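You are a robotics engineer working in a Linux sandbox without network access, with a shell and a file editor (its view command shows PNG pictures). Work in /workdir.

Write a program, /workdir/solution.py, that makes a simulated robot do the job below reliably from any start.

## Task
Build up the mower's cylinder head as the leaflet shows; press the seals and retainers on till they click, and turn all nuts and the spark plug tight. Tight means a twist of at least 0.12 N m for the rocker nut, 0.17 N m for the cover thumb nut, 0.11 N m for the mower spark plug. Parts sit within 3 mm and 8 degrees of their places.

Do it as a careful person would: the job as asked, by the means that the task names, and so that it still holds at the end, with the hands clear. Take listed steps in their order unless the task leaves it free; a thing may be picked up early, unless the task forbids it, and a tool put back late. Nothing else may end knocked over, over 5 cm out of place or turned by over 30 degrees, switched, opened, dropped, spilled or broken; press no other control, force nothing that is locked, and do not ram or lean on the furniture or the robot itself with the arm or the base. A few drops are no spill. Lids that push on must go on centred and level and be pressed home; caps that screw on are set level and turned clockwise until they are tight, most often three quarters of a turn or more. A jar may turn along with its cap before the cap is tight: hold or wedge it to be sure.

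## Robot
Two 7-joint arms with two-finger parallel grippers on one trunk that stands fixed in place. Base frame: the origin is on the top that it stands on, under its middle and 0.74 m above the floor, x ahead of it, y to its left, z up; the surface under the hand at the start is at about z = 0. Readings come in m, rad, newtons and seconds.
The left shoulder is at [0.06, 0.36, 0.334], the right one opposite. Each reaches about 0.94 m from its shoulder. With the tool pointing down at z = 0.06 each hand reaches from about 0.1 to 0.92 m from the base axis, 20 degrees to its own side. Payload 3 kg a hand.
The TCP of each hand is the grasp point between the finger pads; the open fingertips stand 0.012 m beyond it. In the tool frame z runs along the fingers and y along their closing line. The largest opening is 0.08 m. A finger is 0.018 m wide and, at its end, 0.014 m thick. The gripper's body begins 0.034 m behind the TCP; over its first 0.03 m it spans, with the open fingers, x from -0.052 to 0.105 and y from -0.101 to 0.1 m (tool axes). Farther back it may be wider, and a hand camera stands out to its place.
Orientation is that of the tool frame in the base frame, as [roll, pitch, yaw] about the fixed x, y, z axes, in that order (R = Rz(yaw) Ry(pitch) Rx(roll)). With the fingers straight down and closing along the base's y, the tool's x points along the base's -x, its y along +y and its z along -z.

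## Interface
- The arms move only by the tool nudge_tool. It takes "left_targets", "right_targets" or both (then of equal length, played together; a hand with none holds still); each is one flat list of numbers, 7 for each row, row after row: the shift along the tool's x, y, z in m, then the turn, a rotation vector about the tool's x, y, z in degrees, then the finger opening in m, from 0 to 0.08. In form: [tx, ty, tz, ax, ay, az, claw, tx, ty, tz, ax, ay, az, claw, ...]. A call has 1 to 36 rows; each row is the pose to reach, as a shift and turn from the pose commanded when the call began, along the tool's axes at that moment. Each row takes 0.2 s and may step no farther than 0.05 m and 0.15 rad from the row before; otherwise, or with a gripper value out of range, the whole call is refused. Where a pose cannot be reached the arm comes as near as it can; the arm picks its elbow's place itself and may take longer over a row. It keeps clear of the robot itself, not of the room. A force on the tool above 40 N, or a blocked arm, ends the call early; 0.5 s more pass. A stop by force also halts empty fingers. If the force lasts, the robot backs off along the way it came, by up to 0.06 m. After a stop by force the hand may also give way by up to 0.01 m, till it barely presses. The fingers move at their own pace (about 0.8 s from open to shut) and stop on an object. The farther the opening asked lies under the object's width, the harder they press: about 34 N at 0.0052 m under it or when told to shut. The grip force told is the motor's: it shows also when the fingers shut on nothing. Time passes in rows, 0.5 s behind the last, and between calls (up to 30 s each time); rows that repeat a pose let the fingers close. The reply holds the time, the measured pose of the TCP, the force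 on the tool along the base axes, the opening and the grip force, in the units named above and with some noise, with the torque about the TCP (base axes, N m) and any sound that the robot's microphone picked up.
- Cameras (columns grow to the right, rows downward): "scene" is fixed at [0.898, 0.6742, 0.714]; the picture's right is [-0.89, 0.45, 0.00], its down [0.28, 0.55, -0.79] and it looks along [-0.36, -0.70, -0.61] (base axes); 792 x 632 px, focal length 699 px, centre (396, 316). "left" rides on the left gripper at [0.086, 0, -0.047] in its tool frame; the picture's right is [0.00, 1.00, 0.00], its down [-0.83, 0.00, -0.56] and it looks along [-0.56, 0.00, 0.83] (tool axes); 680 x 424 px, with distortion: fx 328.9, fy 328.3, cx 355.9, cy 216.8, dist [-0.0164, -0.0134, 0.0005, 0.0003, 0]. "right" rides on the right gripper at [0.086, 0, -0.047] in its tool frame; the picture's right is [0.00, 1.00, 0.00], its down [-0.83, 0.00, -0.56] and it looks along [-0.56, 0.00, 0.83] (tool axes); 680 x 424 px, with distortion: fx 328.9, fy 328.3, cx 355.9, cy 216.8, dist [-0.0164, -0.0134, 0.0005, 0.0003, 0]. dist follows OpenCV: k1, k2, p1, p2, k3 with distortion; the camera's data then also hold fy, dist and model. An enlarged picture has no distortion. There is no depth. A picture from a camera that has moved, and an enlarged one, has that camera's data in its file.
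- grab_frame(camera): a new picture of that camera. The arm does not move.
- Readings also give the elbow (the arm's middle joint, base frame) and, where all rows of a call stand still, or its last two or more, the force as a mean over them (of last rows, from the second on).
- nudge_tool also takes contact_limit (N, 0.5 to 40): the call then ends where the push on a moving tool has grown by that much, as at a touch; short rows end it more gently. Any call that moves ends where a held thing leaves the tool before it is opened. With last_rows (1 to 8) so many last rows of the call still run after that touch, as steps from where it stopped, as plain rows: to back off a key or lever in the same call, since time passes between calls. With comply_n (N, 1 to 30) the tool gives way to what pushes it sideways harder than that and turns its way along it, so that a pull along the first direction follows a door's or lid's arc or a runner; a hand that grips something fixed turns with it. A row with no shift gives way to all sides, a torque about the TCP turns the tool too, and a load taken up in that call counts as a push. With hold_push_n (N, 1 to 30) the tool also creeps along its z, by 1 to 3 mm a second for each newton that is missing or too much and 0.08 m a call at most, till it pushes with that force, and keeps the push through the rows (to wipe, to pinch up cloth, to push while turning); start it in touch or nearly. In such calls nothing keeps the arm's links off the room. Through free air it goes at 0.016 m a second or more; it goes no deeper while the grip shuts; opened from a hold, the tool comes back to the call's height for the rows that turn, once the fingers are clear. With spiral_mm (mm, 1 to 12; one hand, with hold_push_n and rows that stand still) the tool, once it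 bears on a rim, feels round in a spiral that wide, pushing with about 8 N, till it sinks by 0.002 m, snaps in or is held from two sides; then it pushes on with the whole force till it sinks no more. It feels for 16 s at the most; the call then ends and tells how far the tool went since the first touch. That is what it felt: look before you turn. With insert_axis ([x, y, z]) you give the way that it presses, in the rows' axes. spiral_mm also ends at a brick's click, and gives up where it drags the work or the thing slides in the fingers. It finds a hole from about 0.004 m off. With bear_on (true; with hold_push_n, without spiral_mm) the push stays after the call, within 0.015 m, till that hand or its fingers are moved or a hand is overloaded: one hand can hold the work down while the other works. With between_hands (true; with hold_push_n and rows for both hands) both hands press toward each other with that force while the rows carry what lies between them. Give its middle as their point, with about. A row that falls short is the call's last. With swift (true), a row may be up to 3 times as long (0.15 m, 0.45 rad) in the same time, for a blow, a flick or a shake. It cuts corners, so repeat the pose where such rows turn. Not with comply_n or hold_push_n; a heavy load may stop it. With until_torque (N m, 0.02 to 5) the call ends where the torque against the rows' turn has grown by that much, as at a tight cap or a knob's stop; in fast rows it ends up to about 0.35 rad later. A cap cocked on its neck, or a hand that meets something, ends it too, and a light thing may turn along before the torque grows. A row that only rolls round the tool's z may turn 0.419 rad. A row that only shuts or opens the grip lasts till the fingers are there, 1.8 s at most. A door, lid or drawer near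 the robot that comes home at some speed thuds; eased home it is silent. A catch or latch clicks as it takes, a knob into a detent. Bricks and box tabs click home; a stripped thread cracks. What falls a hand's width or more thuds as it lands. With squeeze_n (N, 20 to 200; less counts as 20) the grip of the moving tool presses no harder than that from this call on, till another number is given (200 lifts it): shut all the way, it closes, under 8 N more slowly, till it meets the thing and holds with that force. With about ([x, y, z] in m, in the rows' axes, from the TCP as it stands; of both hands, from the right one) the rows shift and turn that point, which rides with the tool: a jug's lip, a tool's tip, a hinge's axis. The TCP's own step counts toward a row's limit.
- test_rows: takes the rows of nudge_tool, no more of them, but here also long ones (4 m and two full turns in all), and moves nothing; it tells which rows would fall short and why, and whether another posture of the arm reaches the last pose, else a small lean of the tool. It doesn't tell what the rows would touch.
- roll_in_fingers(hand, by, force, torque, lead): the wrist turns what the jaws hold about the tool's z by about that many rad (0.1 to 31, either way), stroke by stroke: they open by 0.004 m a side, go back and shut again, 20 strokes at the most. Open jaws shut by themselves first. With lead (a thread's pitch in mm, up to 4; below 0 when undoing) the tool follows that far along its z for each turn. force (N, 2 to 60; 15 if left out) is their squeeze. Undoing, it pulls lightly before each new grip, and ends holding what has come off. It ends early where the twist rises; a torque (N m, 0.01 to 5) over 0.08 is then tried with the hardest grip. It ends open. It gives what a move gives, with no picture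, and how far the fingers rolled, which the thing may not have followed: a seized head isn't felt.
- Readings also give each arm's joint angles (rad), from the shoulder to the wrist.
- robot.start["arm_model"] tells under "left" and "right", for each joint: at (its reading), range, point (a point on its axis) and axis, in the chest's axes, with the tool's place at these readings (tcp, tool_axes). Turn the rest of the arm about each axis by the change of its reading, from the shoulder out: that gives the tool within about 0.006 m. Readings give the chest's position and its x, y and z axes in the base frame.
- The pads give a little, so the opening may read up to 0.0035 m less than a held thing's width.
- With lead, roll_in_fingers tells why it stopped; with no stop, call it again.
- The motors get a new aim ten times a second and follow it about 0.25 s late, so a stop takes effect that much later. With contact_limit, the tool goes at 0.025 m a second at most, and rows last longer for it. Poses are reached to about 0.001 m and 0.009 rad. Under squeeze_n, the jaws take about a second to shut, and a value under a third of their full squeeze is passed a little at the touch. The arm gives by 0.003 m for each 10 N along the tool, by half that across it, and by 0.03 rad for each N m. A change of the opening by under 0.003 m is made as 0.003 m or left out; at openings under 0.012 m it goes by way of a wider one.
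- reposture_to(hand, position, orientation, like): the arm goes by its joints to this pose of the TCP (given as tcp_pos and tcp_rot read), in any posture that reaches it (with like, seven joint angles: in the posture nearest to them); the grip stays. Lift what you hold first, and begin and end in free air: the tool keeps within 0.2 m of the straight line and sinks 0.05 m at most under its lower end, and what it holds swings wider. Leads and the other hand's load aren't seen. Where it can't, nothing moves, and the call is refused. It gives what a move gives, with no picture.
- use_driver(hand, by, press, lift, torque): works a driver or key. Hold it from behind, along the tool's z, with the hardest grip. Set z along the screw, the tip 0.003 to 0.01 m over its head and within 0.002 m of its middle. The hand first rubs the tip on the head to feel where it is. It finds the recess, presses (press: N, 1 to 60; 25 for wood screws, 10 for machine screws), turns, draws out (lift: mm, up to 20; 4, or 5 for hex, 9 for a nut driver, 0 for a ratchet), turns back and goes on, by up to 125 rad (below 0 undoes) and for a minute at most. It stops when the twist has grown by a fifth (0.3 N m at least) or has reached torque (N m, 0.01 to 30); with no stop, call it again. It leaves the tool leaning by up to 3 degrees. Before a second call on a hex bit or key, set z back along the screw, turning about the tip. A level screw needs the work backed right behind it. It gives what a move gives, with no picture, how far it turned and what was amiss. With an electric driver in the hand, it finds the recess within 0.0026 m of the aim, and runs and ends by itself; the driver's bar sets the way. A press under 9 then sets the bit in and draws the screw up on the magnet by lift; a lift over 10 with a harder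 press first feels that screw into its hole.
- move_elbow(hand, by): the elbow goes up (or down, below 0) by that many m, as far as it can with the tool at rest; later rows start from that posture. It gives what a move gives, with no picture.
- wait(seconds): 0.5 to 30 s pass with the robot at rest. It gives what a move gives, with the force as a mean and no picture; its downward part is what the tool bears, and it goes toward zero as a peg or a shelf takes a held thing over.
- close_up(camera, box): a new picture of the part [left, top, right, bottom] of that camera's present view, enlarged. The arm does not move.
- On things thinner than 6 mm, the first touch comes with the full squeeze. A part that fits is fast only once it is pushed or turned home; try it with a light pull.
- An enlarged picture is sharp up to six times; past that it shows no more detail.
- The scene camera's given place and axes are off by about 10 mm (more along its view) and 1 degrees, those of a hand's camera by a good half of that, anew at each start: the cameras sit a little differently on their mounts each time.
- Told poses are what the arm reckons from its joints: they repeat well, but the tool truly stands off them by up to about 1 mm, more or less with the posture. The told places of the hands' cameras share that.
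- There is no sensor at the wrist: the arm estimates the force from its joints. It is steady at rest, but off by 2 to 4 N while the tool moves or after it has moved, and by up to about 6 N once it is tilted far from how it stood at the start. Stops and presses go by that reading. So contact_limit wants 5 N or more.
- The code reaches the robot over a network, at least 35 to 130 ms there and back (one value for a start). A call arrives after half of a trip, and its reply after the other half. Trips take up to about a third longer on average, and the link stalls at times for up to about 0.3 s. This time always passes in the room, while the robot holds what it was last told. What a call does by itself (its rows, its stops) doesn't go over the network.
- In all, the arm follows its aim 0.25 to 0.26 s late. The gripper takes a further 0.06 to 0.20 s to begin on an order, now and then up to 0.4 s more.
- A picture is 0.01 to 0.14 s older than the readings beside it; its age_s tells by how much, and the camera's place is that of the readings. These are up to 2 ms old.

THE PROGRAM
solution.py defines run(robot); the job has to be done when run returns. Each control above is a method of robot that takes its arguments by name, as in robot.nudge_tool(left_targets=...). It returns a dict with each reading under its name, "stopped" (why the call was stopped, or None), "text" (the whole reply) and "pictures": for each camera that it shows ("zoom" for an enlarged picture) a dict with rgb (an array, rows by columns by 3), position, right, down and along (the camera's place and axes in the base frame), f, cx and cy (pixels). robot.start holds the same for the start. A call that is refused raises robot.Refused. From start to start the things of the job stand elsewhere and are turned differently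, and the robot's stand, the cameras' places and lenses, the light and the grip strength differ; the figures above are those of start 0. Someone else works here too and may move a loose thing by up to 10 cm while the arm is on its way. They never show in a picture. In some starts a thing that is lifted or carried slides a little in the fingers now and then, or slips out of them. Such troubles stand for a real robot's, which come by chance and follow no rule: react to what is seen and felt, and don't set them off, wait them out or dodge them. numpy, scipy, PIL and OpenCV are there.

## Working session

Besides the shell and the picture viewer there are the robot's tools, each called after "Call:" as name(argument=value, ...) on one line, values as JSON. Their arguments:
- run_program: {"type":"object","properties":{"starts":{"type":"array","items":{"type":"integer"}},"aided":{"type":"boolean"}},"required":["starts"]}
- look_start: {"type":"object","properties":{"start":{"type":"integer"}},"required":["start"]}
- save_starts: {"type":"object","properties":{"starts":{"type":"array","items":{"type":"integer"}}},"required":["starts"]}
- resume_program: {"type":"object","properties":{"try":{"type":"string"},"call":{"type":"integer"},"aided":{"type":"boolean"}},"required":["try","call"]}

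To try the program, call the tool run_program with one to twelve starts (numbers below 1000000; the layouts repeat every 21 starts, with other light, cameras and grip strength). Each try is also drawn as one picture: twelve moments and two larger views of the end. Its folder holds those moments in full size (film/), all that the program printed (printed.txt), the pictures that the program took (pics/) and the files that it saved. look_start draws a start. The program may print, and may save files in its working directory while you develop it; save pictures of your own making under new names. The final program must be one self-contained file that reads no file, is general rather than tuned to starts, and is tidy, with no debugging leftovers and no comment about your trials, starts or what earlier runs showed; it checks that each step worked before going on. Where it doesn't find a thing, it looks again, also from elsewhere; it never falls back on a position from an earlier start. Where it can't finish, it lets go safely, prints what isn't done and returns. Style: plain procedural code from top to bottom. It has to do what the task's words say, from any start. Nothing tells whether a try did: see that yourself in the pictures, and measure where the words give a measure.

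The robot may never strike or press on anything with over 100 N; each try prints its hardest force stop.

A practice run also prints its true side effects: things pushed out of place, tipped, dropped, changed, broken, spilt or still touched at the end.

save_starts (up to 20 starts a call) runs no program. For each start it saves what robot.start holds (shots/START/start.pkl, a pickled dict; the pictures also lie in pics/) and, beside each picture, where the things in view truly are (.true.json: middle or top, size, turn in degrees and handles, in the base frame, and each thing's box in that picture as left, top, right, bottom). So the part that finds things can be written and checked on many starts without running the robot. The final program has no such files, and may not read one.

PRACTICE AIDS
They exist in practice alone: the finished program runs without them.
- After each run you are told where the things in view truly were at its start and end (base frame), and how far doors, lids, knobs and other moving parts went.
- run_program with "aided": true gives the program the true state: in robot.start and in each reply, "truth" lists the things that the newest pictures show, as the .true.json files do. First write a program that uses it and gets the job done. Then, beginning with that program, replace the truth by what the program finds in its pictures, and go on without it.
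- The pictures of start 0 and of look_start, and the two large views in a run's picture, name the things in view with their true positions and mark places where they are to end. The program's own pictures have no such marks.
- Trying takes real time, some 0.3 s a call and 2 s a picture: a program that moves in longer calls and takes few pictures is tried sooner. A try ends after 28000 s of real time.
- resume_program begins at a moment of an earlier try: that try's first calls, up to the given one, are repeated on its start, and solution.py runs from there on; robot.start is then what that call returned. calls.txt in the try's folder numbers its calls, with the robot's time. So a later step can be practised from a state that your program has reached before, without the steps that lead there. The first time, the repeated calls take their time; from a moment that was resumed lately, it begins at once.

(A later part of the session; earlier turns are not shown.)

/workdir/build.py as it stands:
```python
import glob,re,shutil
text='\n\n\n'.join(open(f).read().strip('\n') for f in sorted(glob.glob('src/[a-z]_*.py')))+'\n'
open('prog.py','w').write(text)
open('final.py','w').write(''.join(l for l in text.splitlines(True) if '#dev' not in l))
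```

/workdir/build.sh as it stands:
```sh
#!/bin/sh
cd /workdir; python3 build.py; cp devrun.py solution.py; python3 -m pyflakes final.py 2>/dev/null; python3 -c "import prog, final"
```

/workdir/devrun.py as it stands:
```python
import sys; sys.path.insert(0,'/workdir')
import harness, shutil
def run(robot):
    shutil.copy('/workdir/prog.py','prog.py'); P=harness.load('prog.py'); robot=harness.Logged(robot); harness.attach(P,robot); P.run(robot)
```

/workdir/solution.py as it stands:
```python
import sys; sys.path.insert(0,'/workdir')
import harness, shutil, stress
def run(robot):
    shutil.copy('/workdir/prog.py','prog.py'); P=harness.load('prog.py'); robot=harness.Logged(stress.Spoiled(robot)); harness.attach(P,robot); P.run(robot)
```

```bash
cd /workdir; ./build.sh; cp final.py solution.py; python3 -m pyflakes solution.py; awk 'length>120' solution.py | wc -l; grep -n -i -E "truth|open\(|pickle|import " solution.py; wc -l solution.py; diff final_036.py solution.py
```

```text
0
7:from itertools import product
9:import cv2
10:import numpy as np
11:from numpy.linalg import inv, norm
12:from scipy.spatial.transform import Rotation
1966 solution.py
691a692
> DEPTHS = (0, 15, -15, 30, -30)  # how far along its view a hand's camera may sit off its told place
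908,911c909,914
<         fits = [fit([shot], 'head', guess, (8, 8, 8, 0, 0, 4), 8) for guess in candidates(shot, 'head', 260)[:2]]
<         head, match = max(fits, key=lambda entry: entry[1], default=(None, 0))
<         if match > 0.55:
<             return raised(head, DECK - head[2, 3]), shot
---
>         for depth in DEPTHS:
>             state['mount']['left'] = state['told mount']['left'] @ pose(z=depth)
>             for guess in candidates(shot, 'head', 260)[:4]:
>                 head, match = fit([shot], 'head', guess, (8, 8, 8, 0, 0, 4), 8)
>                 if match > 0.7:
>                     return raised(head, DECK - head[2, 3]), shot
923,929c926,934
<     for search in (15, 3):
<         head, match = fit(shots, 'head', head, (10, 10, 5, 0, 0, 3), search, mount_spread=(5, 5, 5, 0.7, 0.7, 0.7))
<     if match < 0.6:
<         state['mount'][hand] = state['told mount'][hand]
<         return False
<     state['head'][hand] = head
<     return True
---
>     for depth in DEPTHS:
>         state['mount'][hand], frame = state['told mount'][hand] @ pose(z=depth), head
>         for search in (20, 3, 3, 0):
>             frame, match = fit(shots, 'head', frame, (10, 10, 5, 0, 0, 3), search, mount_spread=(5, 5, 8, *[0.7] * 3))
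>         if match > 0.8:
>             state['head'][hand] = frame
>             return True
>     state['mount'][hand] = state['told mount'][hand]
>     return False
1726a1732,1738
> def open_round(hand, kind):
>     """Makes sure that the jaws stand open round a part; a stop by force may have halted them."""
>     for _ in range(3):
>         if state['opening'][hand] == 0 or width(hand) < PARTS[kind]['width'] + 4:
>             jaws(hand, PARTS[kind]['width'] + 8)
> 
> 
1734,1735d1745
<         if state['opening'][hand] == 0:
<             jaws(hand, opening)
1739c1749
<             raise Trouble('the %s arm is too cramped to turn the %s' % (hand, kind))
---
>             raise Trouble('the %s hand does not get into place to turn the %s' % (hand, kind))
1743d1752
<             jaws(hand, opening)
1745a1755
>         open_round(hand, kind)
1750d1759
<     thread = THREADS[kind]
1753,1756c1762,1765
<     check_grip(hand, kind)
<     stopped = play_rows(hand, turning_rows(0, 60, 10, 0)[1:], until_torque=thread['twist'])['stopped']
<     jaws(hand, PARTS[kind]['width'] + 8)
<     return bool(stopped)
---
>     stroke, twist = turning_rows(0, 60, 10, 0)[1:], THREADS[kind]['twist']
>     tight = gripping(hand, kind) and 'torque' in str(play_rows(hand, stroke, until_torque=twist)['stopped'])
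>     open_round(hand, kind)
>     return tight
python3.13: No module named pyflakes
```

Call:
run_program(starts=[65,66,67,68,69,70,71,72,73,74,75,76])

```text
start 65: the program ran to its end; ended at 1459 s after 697 calls; force stops 1, the hardest at 40 N; side effects: none; picture: runs/040_start65/film.png
truly, at the start (base frame, m): valve spring middle [0.556, 0.104, 0.015], turned 85.0 degrees; pushrod middle [0.232, 0.251, 0.055], turned 65.0 degrees; rocker arm middle [0.642, 0.314, 0.01], turned 90.0 degrees; valve spring middle [0.45, 0.162, 0.015], turned 82.0 degrees; pushrod middle [0.25, 0.289, 0.055], turned 65.0 degrees; rocker arm middle [0.548, 0.332, 0.01], turned 80.0 degrees; guide plate middle [0.639, 0.049, 0.01], turned 111.0 degrees; cork gasket middle [0.422, -0.308, 0.018], turned 100.0 degrees; rocker cover middle [0.597, -0.269, 0.049], turned 104.0 degrees; stem seal middle [0.64, 0.181, 0.006], turned 99.0 degrees; spring retainer middle [0.496, 0.154, 0.005], turned 126.0 degrees; rocker nut middle [0.342, 0.274, 0.008], turned 108.0 degrees; cover thumb nut middle [0.618, -0.03, 0.016], turned 109.0 degrees; stem seal middle [0.546, 0.182, 0.006], turned 92.0 degrees; spring retainer middle [0.535, 0.275, 0.005], turned 67.0 degrees; rocker nut middle [0.514, 0.378, 0.008], turned 51.0 degrees
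truly, at the end (base frame, m): cork gasket middle [0.414, 0.039, 0.087], turned -90.0 degrees; rocker cover middle [0.415, 0.041, 0.137], turned 90.0 degrees; cover thumb nut middle [0.415, 0.12, 0.109], turned 78.0 degrees; mower spark plug middle [0.509, 0.04, 0.084], turned 120.0 degrees; ribbed board middle [0.422, -0.308, 0.008], turned 100.0 degrees
Setback in fitting the seal: the seal is no longer where it was.
The cylinder head is built up.

start 66: the program ran to its end; ended at 1361 s after 663 calls; force stops 0; side effects: none; picture: runs/040_start66/film.png
truly, at the start (base frame, m): valve spring middle [0.454, 0.292, 0.015], turned 81.0 degrees; pushrod middle [0.364, 0.28, 0.055], turned 81.0 degrees; rocker arm middle [0.566, 0.309, 0.01], turned 105.0 degrees; valve spring middle [0.582, 0.257, 0.015], turned 104.0 degrees; pushrod middle [0.371, 0.321, 0.055], turned 81.0 degrees; rocker arm middle [0.457, 0.456, 0.01], turned 115.0 degrees; guide plate middle [0.575, 0.051, 0.01], turned 114.0 degrees; cork gasket middle [0.41, -0.27, 0.018], turned 90.0 degrees; rocker cover middle [0.585, -0.26, 0.049], turned 115.0 degrees; stem seal middle [0.563, 0.123, 0.006], turned 118.0 degrees; spring retainer middle [0.638, 0.146, 0.005], turned 72.0 degrees; rocker nut middle [0.449, 0.234, 0.008], turned 91.0 degrees; cover thumb nut middle [0.548, -0.067, 0.016], turned 62.0 degrees; stem seal middle [0.496, 0.156, 0.006], turned 57.0 degrees; spring retainer middle [0.519, 0.213, 0.005], turned 61.0 degrees; rocker nut middle [0.516, 0.378, 0.008], turned 87.0 degrees
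truly, at the end (base frame, m): cork gasket middle [0.415, 0.04, 0.087], turned 90.0 degrees; rocker cover middle [0.416, 0.041, 0.137], turned 90.0 degrees; cover thumb nut middle [0.415, 0.12, 0.109], turned 19.0 degrees; cover thumb nut middle [0.415, -0.04, 0.109], turned 44.0 degrees; mower spark plug middle [0.509, 0.04, 0.084], turned 150.0 degrees; drilled block middle [0.371, 0.331, 0.018], turned 80.0 degrees; ribbed board middle [0.41, -0.27, 0.008], turned 90.0 degrees
Setback in fitting the rocker: the rocker is no longer where it was.
The cylinder head is built up.

start 67: the program ran to its end; ended at 1290 s after 639 calls; force stops 0; side effects: none; picture: runs/040_start67/film.png
truly, at the start (base frame, m): valve spring middle [0.463, 0.083, 0.015], turned 90.0 degrees; pushrod middle [0.354, 0.126, 0.055], turned 71.0 degrees; rocker arm middle [0.592, 0.222, 0.01], turned 57.0 degrees; valve spring middle [0.572, 0.064, 0.015], turned 102.0 degrees; pushrod middle [0.368, 0.166, 0.055], turned 71.0 degrees; rocker arm middle [0.54, 0.289, 0.01], turned 112.0 degrees; guide plate middle [0.64, 0.022, 0.01], turned 105.0 degrees; cork gasket middle [0.405, -0.333, 0.018], turned 57.0 degrees; rocker cover middle [0.623, -0.34, 0.049], turned 89.0 degrees; stem seal middle [0.639, 0.102, 0.006], turned 97.0 degrees; spring retainer middle [0.527, 0.094, 0.005], turned 79.0 degrees; rocker nut middle [0.489, 0.2, 0.008], turned 127.0 degrees; cover thumb nut middle [0.576, -0.161, 0.016], turned 111.0 degrees; stem seal middle [0.529, 0.198, 0.006], turned 96.0 degrees; spring retainer middle [0.461, 0.155, 0.005], turned 63.0 degrees; rocker nut middle [0.445, 0.266, 0.008], turned 61.0 degrees
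truly, at the end (base frame, m): cork gasket middle [0.415, -0.06, 0.087], turned 89.0 degrees; rocker cover middle [0.415, -0.059, 0.137], turned 90.0 degrees; cover thumb nut middle [0.415, 0.02, 0.109], turned 97.0 degrees; cover thumb nut middle [0.415, -0.14, 0.109], turned 10.0 degrees; mower spark plug middle [0.509, -0.06, 0.084], turned 161.0 degrees; ribbed board middle [0.405, -0.333, 0.008], turned 57.0 degrees
Setback in fitting the spring: the spring is no longer where it was.
The cylinder head is built up.

start 68: the program ran to its end; ended at 1471 s after 699 calls; force stops 1, the hardest at 40 N; side effects: none; picture: runs/040_start68/film.png
truly, at the start (base frame, m): valve spring middle [0.623, 0.067, 0.015], turned 84.0 degrees; pushrod middle [0.308, 0.287, 0.055], turned 111.0 degrees; rocker arm middle [0.537, 0.326, 0.01], turned 83.0 degrees; valve spring middle [0.557, 0.249, 0.015], turned 98.0 degrees; pushrod middle [0.293, 0.326, 0.055], turned 111.0 degrees; rocker arm middle [0.602, 0.37, 0.01], turned 94.0 degrees; guide plate middle [0.597, -0.024, 0.01], turned 78.0 degrees; cork gasket middle [0.407, -0.235, 0.018], turned 77.0 degrees; rocker cover middle [0.584, -0.302, 0.049], turned 78.0 degrees; stem seal middle [0.489, 0.148, 0.006], turned 61.0 degrees; spring retainer middle [0.601, 0.119, 0.005], turned 122.0 degrees; rocker nut middle [0.498, 0.246, 0.008], turned 69.0 degrees; cover thumb nut middle [0.62, -0.136, 0.016], turned 105.0 degrees; stem seal middle [0.618, 0.224, 0.006], turned 80.0 degrees; spring retainer middle [0.563, 0.192, 0.005], turned 97.0 degrees; rocker nut middle [0.479, 0.428, 0.008], turned 105.0 degrees
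truly, at the end (base frame, m): cork gasket middle [0.415, 0.04, 0.087], turned 90.0 degrees; rocker cover middle [0.415, 0.041, 0.137], turned 90.0 degrees; cover thumb nut middle [0.415, 0.12, 0.109], turned -140.0 degrees; mower spark plug middle [0.509, 0.04, 0.084], turned 161.0 degrees; drilled block middle [0.289, 0.334, 0.018], turned 110.0 degrees
The cylinder head is built up.

start 69: the program ran to its end; ended at 1402 s after 711 calls; force stops 4, the hardest at 40 N; side effects: none; picture: runs/040_start69/film.png
truly, at the start (base frame, m): valve spring middle [0.641, 0.022, 0.015], turned 75.0 degrees; pushrod middle [0.336, 0.286, 0.055], turned 62.0 degrees; rocker arm middle [0.588, 0.244, 0.01], turned 86.0 degrees; valve spring middle [0.556, 0.038, 0.015], turned 101.0 degrees; pushrod middle [0.356, 0.323, 0.055], turned 62.0 degrees; rocker arm middle [0.568, 0.334, 0.01], turned 86.0 degrees; guide plate middle [0.594, -0.117, 0.01], turned 123.0 degrees; cork gasket middle [0.369, -0.382, 0.018], turned 58.0 degrees; rocker cover middle [0.595, -0.373, 0.049], turned 79.0 degrees; stem seal middle [0.665, 0.126, 0.006], turned 102.0 degrees; spring retainer middle [0.418, 0.125, 0.005], turned 73.0 degrees; rocker nut middle [0.545, 0.146, 0.008], turned 127.0 degrees; cover thumb nut middle [0.521, -0.216, 0.016], turned 116.0 degrees; stem seal middle [0.614, 0.115, 0.006], turned 67.0 degrees; spring retainer middle [0.436, 0.182, 0.005], turned 117.0 degrees; rocker nut middle [0.593, 0.172, 0.008], turned 80.0 degrees
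truly, at the end (base frame, m): cork gasket middle [0.416, -0.06, 0.087], turned 90.0 degrees; rocker cover middle [0.415, -0.059, 0.137], turned 90.0 degrees; cover thumb nut middle [0.415, 0.02, 0.109], turned 107.0 degrees; mower spark plug middle [0.509, -0.06, 0.084], turned 129.0 degrees; ribbed board middle [0.369, -0.382, 0.008], turned 58.0 degrees; drilled block middle [0.359, 0.331, 0.018], turned 62.0 degrees
Setback in fitting the gasket: the gasket is not in the hand.
The cylinder head is built up.

start 70: the program ran to its end; ended at 1356 s after 662 calls; force stops 0; side effects: none; picture: runs/040_start70/film.png
truly, at the start (base frame, m): valve spring middle [0.449, 0.288, 0.015], turned 118.0 degrees; pushrod middle [0.321, 0.36, 0.055], turned 58.0 degrees; rocker arm middle [0.543, 0.344, 0.01], turned 88.0 degrees; valve spring middle [0.633, 0.149, 0.015], turned 75.0 degrees; pushrod middle [0.343, 0.396, 0.055], turned 58.0 degrees; rocker arm middle [0.549, 0.418, 0.01], turned 94.0 degrees; guide plate middle [0.597, 0.075, 0.01], turned 124.0 degrees; cork gasket middle [0.419, -0.314, 0.018], turned 95.0 degrees; rocker cover middle [0.577, -0.292, 0.049], turned 89.0 degrees; stem seal middle [0.51, 0.218, 0.006], turned 108.0 degrees; spring retainer middle [0.434, 0.219, 0.005], turned 60.0 degrees; rocker nut middle [0.387, 0.221, 0.008], turned 89.0 degrees; cover thumb nut middle [0.648, -0.041, 0.016], turned 94.0 degrees; stem seal middle [0.514, 0.176, 0.006], turned 127.0 degrees; spring retainer middle [0.558, 0.263, 0.005], turned 64.0 degrees; rocker nut middle [0.481, 0.38, 0.008], turned 82.0 degrees
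truly, at the end (base frame, m): cork gasket middle [0.416, 0.04, 0.087], turned 90.0 degrees; rocker cover middle [0.416, 0.041, 0.137], turned 90.0 degrees; cover thumb nut middle [0.415, 0.12, 0.109], turned 56.0 degrees; mower spark plug middle [0.509, 0.04, 0.084], turned 110.0 degrees; drilled block middle [0.347, 0.404, 0.018], turned 58.0 degrees; ribbed board middle [0.419, -0.314, 0.008], turned 95.0 degrees
Setback in fitting the retainer: the retainer is no longer where it was.
The cylinder head is built up.

start 71: the program ran to its end; ended at 1292 s after 629 calls; force stops 0; side effects: none; picture: runs/040_start71/film.png
truly, at the start (base frame, m): valve spring middle [0.666, 0.015, 0.015], turned 103.0 degrees; pushrod middle [0.42, 0.153, 0.055], turned 88.0 degrees; rocker arm middle [0.599, 0.21, 0.01], turned 79.0 degrees; valve spring middle [0.584, 0.116, 0.015], turned 110.0 degrees; pushrod middle [0.422, 0.195, 0.055], turned 88.0 degrees; rocker arm middle [0.535, 0.328, 0.01], turned 82.0 degrees; guide plate middle [0.592, 0.025, 0.01], turned 64.0 degrees; cork gasket middle [0.34, -0.324, 0.018], turned 111.0 degrees; rocker cover middle [0.583, -0.407, 0.049], turned 85.0 degrees; stem seal middle [0.658, 0.114, 0.006], turned 68.0 degrees; spring retainer middle [0.503, 0.116, 0.005], turned 73.0 degrees; rocker nut middle [0.538, 0.255, 0.008], turned 57.0 degrees; cover thumb nut middle [0.622, -0.263, 0.016], turned 84.0 degrees; stem seal middle [0.654, 0.065, 0.006], turned 63.0 degrees; spring retainer middle [0.498, 0.184, 0.005], turned 95.0 degrees; rocker nut middle [0.481, 0.25, 0.008], turned 56.0 degrees
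truly, at the end (base frame, m): cork gasket middle [0.415, -0.06, 0.087], turned 90.0 degrees; rocker cover middle [0.415, -0.06, 0.137], turned 90.0 degrees; cover thumb nut middle [0.415, -0.14, 0.109], turned 59.0 degrees; cover thumb nut middle [0.415, 0.02, 0.109], turned 84.0 degrees; mower spark plug middle [0.509, -0.06, 0.084], turned 170.0 degrees; ribbed board middle [0.34, -0.324, 0.008], turned 111.0 degrees
Setback in fitting the spring: the spring is no longer where it was.
The cylinder head is built up.

start 72: the program ran to its end; ended at 1420 s after 698 calls; force stops 0; side effects: none; picture: runs/040_start72/film.png
truly, at the start (base frame, m): valve spring middle [0.569, 0.092, 0.015], turned 90.0 degrees; pushrod middle [0.416, 0.173, 0.055], turned 118.0 degrees; rocker arm middle [0.545, 0.233, 0.01], turned 72.0 degrees; valve spring middle [0.655, 0.052, 0.015], turned 67.0 degrees; pushrod middle [0.396, 0.21, 0.055], turned 118.0 degrees; rocker arm middle [0.638, 0.248, 0.01], turned 75.0 degrees; guide plate middle [0.567, -0.003, 0.01], turned 108.0 degrees; cork gasket middle [0.28, -0.284, 0.018], turned 108.0 degrees; rocker cover middle [0.581, -0.405, 0.049], turned 92.0 degrees; stem seal middle [0.528, 0.166, 0.006], turned 102.0 degrees; spring retainer middle [0.477, 0.063, 0.005], turned 96.0 degrees; rocker nut middle [0.565, 0.131, 0.008], turned 71.0 degrees; cover thumb nut middle [0.56, -0.142, 0.016], turned 50.0 degrees; stem seal middle [0.635, 0.115, 0.006], turned 77.0 degrees; spring retainer middle [0.376, 0.08, 0.005], turned 51.0 degrees; rocker nut middle [0.459, 0.325, 0.008], turned 71.0 degrees
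truly, at the end (base frame, m): cork gasket middle [0.415, -0.06, 0.087], turned 90.0 degrees; rocker cover middle [0.415, -0.059, 0.137], turned 90.0 degrees; cover thumb nut middle [0.415, 0.02, 0.109], turned 120.0 degrees; mower spark plug middle [0.509, -0.06, 0.084], turned -160.0 degrees
Setback in fitting the retainer: the retainer is not in the hand.
The cylinder head is built up.

start 73: the program ran to its end; ended at 1327 s after 658 calls; force stops 2, the hardest at 40 N; side effects: none; picture: runs/040_start73/film.png
truly, at the start (base frame, m): valve spring middle [0.583, 0.216, 0.015], turned 97.0 degrees; pushrod middle [0.277, 0.328, 0.055], turned 86.0 degrees; rocker arm middle [0.632, 0.336, 0.01], turned 76.0 degrees; valve spring middle [0.6, 0.164, 0.015], turned 124.0 degrees; pushrod middle [0.28, 0.37, 0.055], turned 86.0 degrees; rocker arm middle [0.569, 0.424, 0.01], turned 117.0 degrees; guide plate middle [0.612, 0.019, 0.01], turned 59.0 degrees; cork gasket middle [0.411, -0.295, 0.018], turned 83.0 degrees; rocker cover middle [0.574, -0.329, 0.049], turned 80.0 degrees; stem seal middle [0.643, 0.139, 0.006], turned 93.0 degrees; spring retainer middle [0.424, 0.26, 0.005], turned 116.0 degrees; rocker nut middle [0.504, 0.348, 0.008], turned 94.0 degrees; cover thumb nut middle [0.656, -0.082, 0.016], turned 115.0 degrees; stem seal middle [0.648, 0.293, 0.006], turned 88.0 degrees; spring retainer middle [0.418, 0.176, 0.005], turned 67.0 degrees; rocker nut middle [0.486, 0.414, 0.008], turned 72.0 degrees
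truly, at the end (base frame, m): cork gasket middle [0.415, 0.041, 0.087], turned 90.0 degrees; rocker cover middle [0.415, 0.04, 0.137], turned 90.0 degrees; cover thumb nut middle [0.415, 0.12, 0.109], turned 73.0 degrees; mower spark plug middle [0.509, 0.04, 0.084], turned 130.0 degrees; drilled block middle [0.28, 0.379, 0.018], turned 86.0 degrees; ribbed board middle [0.411, -0.295, 0.008], turned 83.0 degrees
The cylinder head is built up.

start 74: the program ran to its end; ended at 1453 s after 723 calls; force stops 0; side effects: none; picture: runs/040_start74/film.png
truly, at the start (base frame, m): valve spring middle [0.548, 0.114, 0.015], turned 84.0 degrees; pushrod middle [0.368, 0.232, 0.055], turned 106.0 degrees; rocker arm middle [0.549, 0.239, 0.01], turned 101.0 degrees; valve spring middle [0.434, 0.229, 0.015], turned 106.0 degrees; pushrod middle [0.357, 0.272, 0.055], turned 106.0 degrees; rocker arm middle [0.477, 0.346, 0.01], turned 65.0 degrees; guide plate middle [0.608, -0.005, 0.01], turned 78.0 degrees; cork gasket middle [0.36, -0.378, 0.018], turned 116.0 degrees; rocker cover middle [0.583, -0.391, 0.049], turned 68.0 degrees; stem seal middle [0.539, 0.196, 0.006], turned 115.0 degrees; spring retainer middle [0.379, 0.141, 0.005], turned 108.0 degrees; rocker nut middle [0.581, 0.174, 0.008], turned 76.0 degrees; cover thumb nut middle [0.589, -0.159, 0.016], turned 74.0 degrees; stem seal middle [0.491, 0.162, 0.006], turned 121.0 degrees; spring retainer middle [0.493, 0.079, 0.005], turned 62.0 degrees; rocker nut middle [0.543, 0.286, 0.008], turned 76.0 degrees
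truly, at the end (base frame, m): cork gasket middle [0.415, -0.06, 0.087], turned 90.0 degrees; rocker cover middle [0.415, -0.059, 0.137], turned 90.0 degrees; cover thumb nut middle [0.415, -0.14, 0.109], turned 41.0 degrees; cover thumb nut middle [0.415, 0.02, 0.109], turned 127.0 degrees; mower spark plug middle [0.509, -0.06, 0.084], turned -177.0 degrees; ribbed board middle [0.36, -0.378, 0.008], turned 116.0 degrees; drilled block middle [0.353, 0.281, 0.018], turned 106.0 degrees
Setback in fitting the spring: the spring is no longer where it was.
Setback in fitting the retainer: stopped in row 7 (left hand): the held thing left the tool.
Setback in fitting the rocker nut: stopped in row 10 (left hand): the held thing left the tool.
The cylinder head is built up.

start 75: the program ran to its end; ended at 1362 s after 675 calls; force stops 1, the hardest at 40 N; side effects: none; picture: runs/040_start75/film.png
truly, at the start (base frame, m): valve spring middle [0.556, 0.05, 0.015], turned 67.0 degrees; pushrod middle [0.318, 0.258, 0.055], turned 57.0 degrees; rocker arm middle [0.633, 0.243, 0.01], turned 87.0 degrees; valve spring middle [0.441, 0.167, 0.015], turned 66.0 degrees; pushrod middle [0.341, 0.293, 0.055], turned 57.0 degrees; rocker arm middle [0.541, 0.354, 0.01], turned 76.0 degrees; guide plate middle [0.627, -0.045, 0.01], turned 79.0 degrees; cork gasket middle [0.402, -0.364, 0.018], turned 96.0 degrees; rocker cover middle [0.573, -0.371, 0.049], turned 79.0 degrees; stem seal middle [0.573, 0.103, 0.006], turned 56.0 degrees; spring retainer middle [0.393, 0.094, 0.005], turned 86.0 degrees; rocker nut middle [0.552, 0.169, 0.008], turned 93.0 degrees; cover thumb nut middle [0.568, -0.128, 0.016], turned 101.0 degrees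; stem seal middle [0.662, 0.148, 0.006], turned 115.0 degrees; spring retainer middle [0.505, 0.125, 0.005], turned 96.0 degrees; rocker nut middle [0.501, 0.253, 0.008], turned 88.0 degrees
truly, at the end (base frame, m): cork gasket middle [0.415, -0.06, 0.087], turned 90.0 degrees; rocker cover middle [0.416, -0.059, 0.137], turned 90.0 degrees; cover thumb nut middle [0.415, 0.02, 0.109], turned 60.0 degrees; mower spark plug middle [0.509, -0.06, 0.084], turned 130.0 degrees; ribbed board middle [0.402, -0.364, 0.008], turned 96.0 degrees; drilled block middle [0.346, 0.301, 0.018], turned 57.0 degrees
Setback in fitting the spring: the spring is no longer where it was.
The cylinder head is built up.

start 76: the program ran to its end; ended at 1419 s after 659 calls; force stops 1, the hardest at 40 N; side effects: none; picture: runs/040_start76/film.png
truly, at the start (base frame, m): valve spring middle [0.462, 0.095, 0.015], turned 94.0 degrees; pushrod middle [0.355, 0.265, 0.055], turned 63.0 degrees; rocker arm middle [0.563, 0.223, 0.01], turned 63.0 degrees; valve spring middle [0.564, 0.149, 0.015], turned 115.0 degrees; pushrod middle [0.374, 0.302, 0.055], turned 63.0 degrees; rocker arm middle [0.593, 0.326, 0.01], turned 106.0 degrees; guide plate middle [0.643, -0.024, 0.01], turned 98.0 degrees; cork gasket middle [0.381, -0.334, 0.018], turned 93.0 degrees; rocker cover middle [0.587, -0.418, 0.049], turned 84.0 degrees; stem seal middle [0.537, 0.027, 0.006], turned 79.0 degrees; spring retainer middle [0.53, 0.072, 0.005], turned 95.0 degrees; rocker nut middle [0.474, 0.252, 0.008], turned 72.0 degrees; cover thumb nut middle [0.592, -0.132, 0.016], turned 66.0 degrees; stem seal middle [0.569, 0.092, 0.006], turned 70.0 degrees; spring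 retainer middle [0.496, 0.163, 0.005], turned 96.0 degrees; rocker nut middle [0.508, 0.292, 0.008], turned 87.0 degrees
truly, at the end (base frame, m): cork gasket middle [0.415, -0.06, 0.087], turned 90.0 degrees; rocker cover middle [0.415, -0.059, 0.137], turned 90.0 degrees; cover thumb nut middle [0.415, -0.14, 0.109], turned 81.0 degrees; mower spark plug middle [0.509, -0.06, 0.084], turned 131.0 degrees; ribbed board middle [0.381, -0.334, 0.008], turned 93.0 degrees; drilled block middle [0.378, 0.311, 0.018], turned 63.0 degrees
The cylinder head is built up.
```

```bash
cd /workdir; cat chk.py; python3 chk.py 6 040_start65 040_start66 040_start67 040_start68 040_start69 040_start70; cp pics/a.png pics/a040_1.png; python3 chk.py 6 040_start71 040_start72 040_start73 040_start74 040_start75 040_start76; cp pics/a.png pics/a040_2.png; ls runs/040_start65; cat runs/040_start*/printed.txt
```

```text
"""montage of the check pictures (last zoom on the head before each new look at the table) of unaided runs"""
import sys,glob,json,cv2,numpy as np,os
last=int(sys.argv[1]); rows=[]
for d in sys.argv[2:]:
    fs=sorted(glob.glob('runs/%s/pics/*.png'%d),key=lambda f:int(os.path.basename(f).split('_')[0]))
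    pick=[]
    for i,f in enumerate(fs):
        if 'zoom' in f and (i+1==len(fs) or 'zoom' not in fs[i+1]):
            j=json.load(open(f[:-4]+'.json')); p=np.array(j['position'])
            ray=np.array(j['along'])+np.array(j['right'])*(340-j['cx'])/j['f']+np.array(j['down'])*(212-j['cy'])/j['f']
            q=p+ray*(0.11-p[2])/ray[2]
            if abs(q[0]-0.44)<0.11 and -0.17<q[1]<0.24 and p[2]<0.36: pick.append(f)
    pick=pick[-last:]; ims=[]
    for f in pick:
        im=cv2.resize(cv2.imread(f),(320,200),interpolation=cv2.INTER_AREA); im=np.clip(255*(im/255.)**0.7,0,255).astype(np.uint8)
        cv2.putText(im,d[9:]+':'+os.path.basename(f)[:3],(3,16),0,0.55,(0,255,255),2); ims.append(im)
    rows.append(np.hstack(ims+[np.zeros((200,320,3),np.uint8)]*(last-len(ims))))
cv2.imwrite('pics/a.png',np.vstack(rows))
calls.txt
film
film.png
pics
printed.txt
solution.py
Setback in fitting the seal: the seal is no longer where it was.
The cylinder head is built up.
Setback in fitting the rocker: the rocker is no longer where it was.
The cylinder head is built up.
Setback in fitting the spring: the spring is no longer where it was.
The cylinder head is built up.
The cylinder head is built up.
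Setback in fitting the gasket: the gasket is not in the hand.
The cylinder head is built up.
Setback in fitting the retainer: the retainer is no longer where it was.
The cylinder head is built up.
Setback in fitting the spring: the spring is no longer where it was.
The cylinder head is built up.
Setback in fitting the retainer: the retainer is not in the hand.
The cylinder head is built up.
The cylinder head is built up.
Setback in fitting the spring: the spring is no longer where it was.
Setback in fitting the retainer: stopped in row 7 (left hand): the held thing left the tool.
Setback in fitting the rocker nut: stopped in row 10 (left hand): the held thing left the tool.
The cylinder head is built up.
Setback in fitting the spring: the spring is no longer where it was.
The cylinder head is built up.
The cylinder head is built up.
```

View /workdir/pics/a040_1.png

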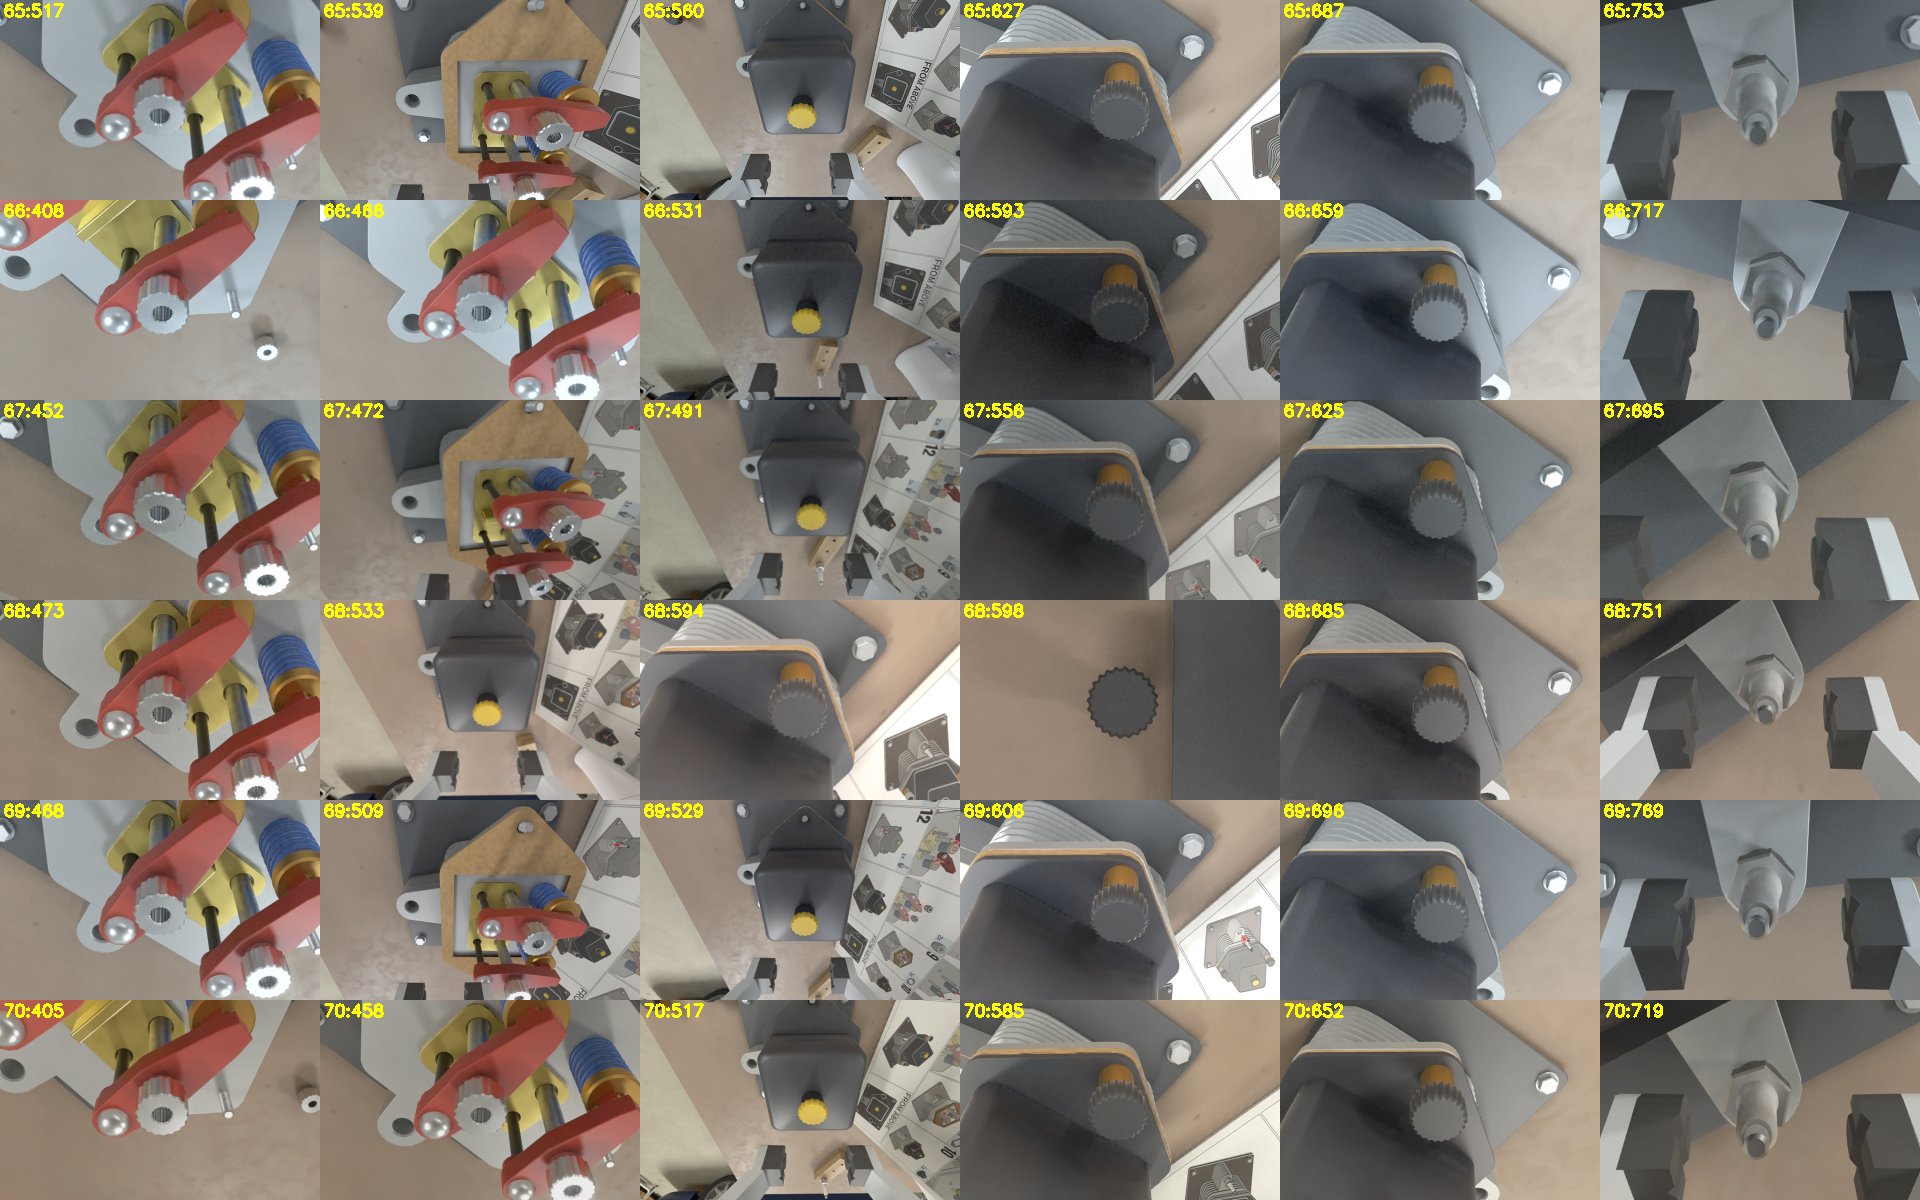

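View /workdir/pics/a040_2.png

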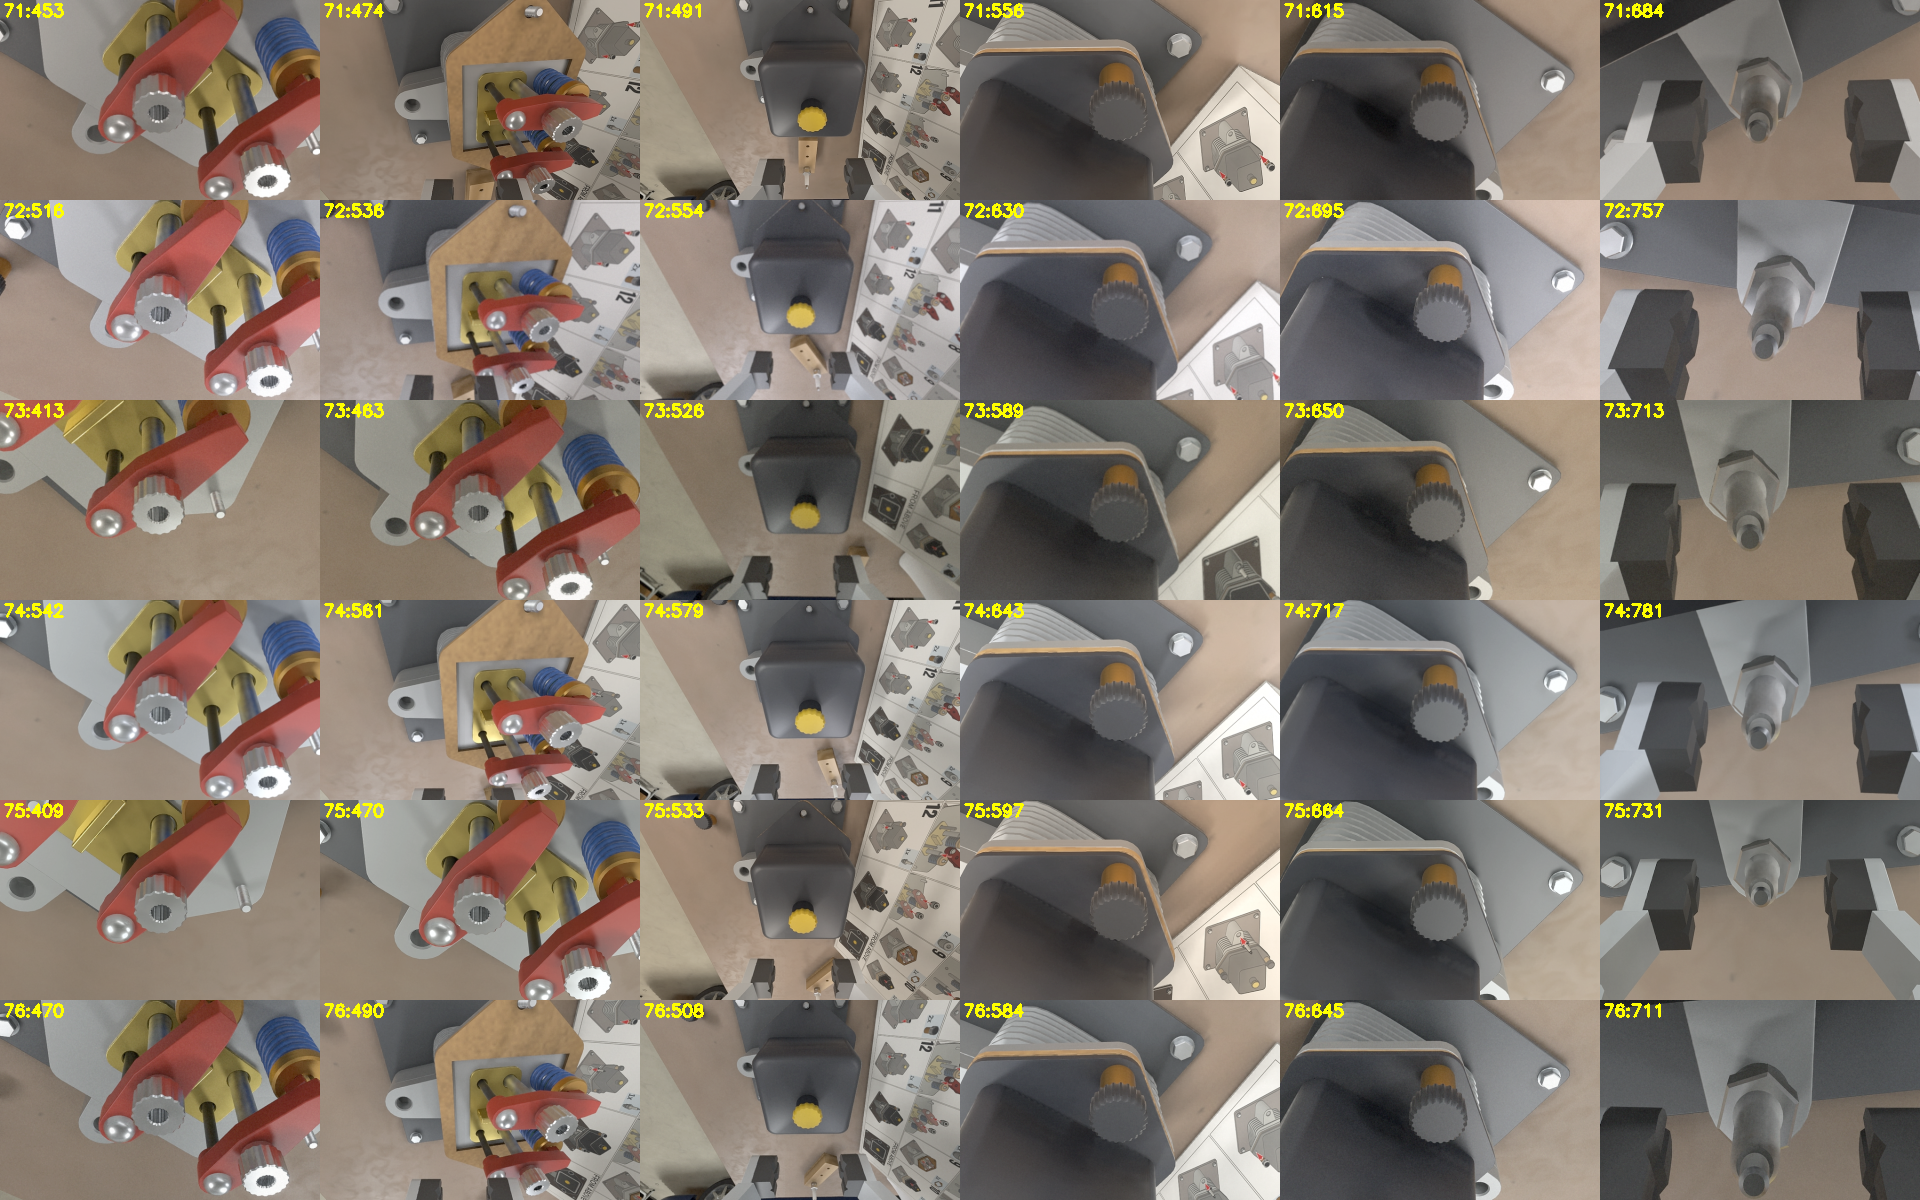

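```bash
cd /workdir; head -20 runs/040_start69/calls.txt | cut -c1-260; echo ...; tail -30 runs/040_start69/calls.txt | cut -c1-260; cat calls.py | head -30
```

```text
1 2.2 s nudge_tool
2 3.9 s nudge_tool
3 4.0 s grab_frame
4 7.5 s nudge_tool
5 10.8 s nudge_tool
6 11.9 s wait
7 11.9 s close_up
8 13.9 s nudge_tool
9 14.9 s wait
10 15.0 s close_up
11 17.6 s nudge_tool
12 18.6 s wait
13 18.7 s close_up
14 22.4 s nudge_tool
15 23.5 s wait
16 23.5 s close_up
17 26.3 s nudge_tool
18 27.3 s wait
19 27.4 s close_up
20 30.1 s nudge_tool
...
682 1322.9 s nudge_tool
683 1323.9 s nudge_tool
684 1329.2 s nudge_tool
685 1330.2 s nudge_tool
686 1335.5 s nudge_tool
687 1340.9 s nudge_tool
688 1346.4 s nudge_tool
689 1351.8 s nudge_tool
690 1357.3 s nudge_tool
691 1363.4 s nudge_tool
692 1364.4 s nudge_tool
693 1370.3 s nudge_tool
694 1375.7 s nudge_tool
695 1377.3 s nudge_tool
696 1382.7 s nudge_tool
697 1384.0 s nudge_tool
698 1385.4 s nudge_tool
699 1387.1 s nudge_tool
700 1388.7 s nudge_tool
701 1389.6 s nudge_tool
702 1390.5 s nudge_tool
703 1391.4 s nudge_tool
704 1392.2 s nudge_tool
705 1393.4 s nudge_tool
706 1394.8 s nudge_tool
707 1395.7 s nudge_tool
708 1395.8 s close_up
709 1397.2 s nudge_tool
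710 1398.3 s nudge_tool
711 1402.0 s nudge_tool
import harness,sys,numpy as np
d,lo,hi=sys.argv[1],int(sys.argv[2]),int(sys.argv[3]); n=0
for nm,kw,r in harness.records('runs/'+d):
    if nm=='start': continue
    if 'refused' in r: print('refused',r); continue
    n+=1
    if lo<=n<=hi and 'clock' not in r: print(n,nm)
    elif lo<=n<=hi:
        h='right' if 'right_targets' in kw or 'right' in (kw.get('hand'),kw.get('camera')) else 'left'
        rows=np.reshape(kw.get(h+'_targets',[]),(-1,7))
        ex={k:v for k,v in r.items() if not k.startswith(('left','right','chest','truth','text','pict','clock','stops so','mean f')) and v}
        print(n,r.get("clock"),nm[:5],h[0],len(rows),(rows[-1]*[1e3,1e3,1e3,1,1,1,1e3]).round().astype(int).tolist() if len(rows) else '',{k:v for k,v in kw.items() if 'targets' not in k and k not in('box','camera','insert_axis')} or '','->',(np.array(r[h+'_tcp_pos'])*1000).round(1).tolist(),np.degrees(r[h+'_tcp_rot']).round().astype(int).tolist(),'F',r[h+'_ft_force'],'w',round(r[h+'_gripper_width']*1000,1),r[h+'_joint angles'] if '-q' in sys.argv else '',str(ex)[:200] if ex else '')
    if n>hi: break
```

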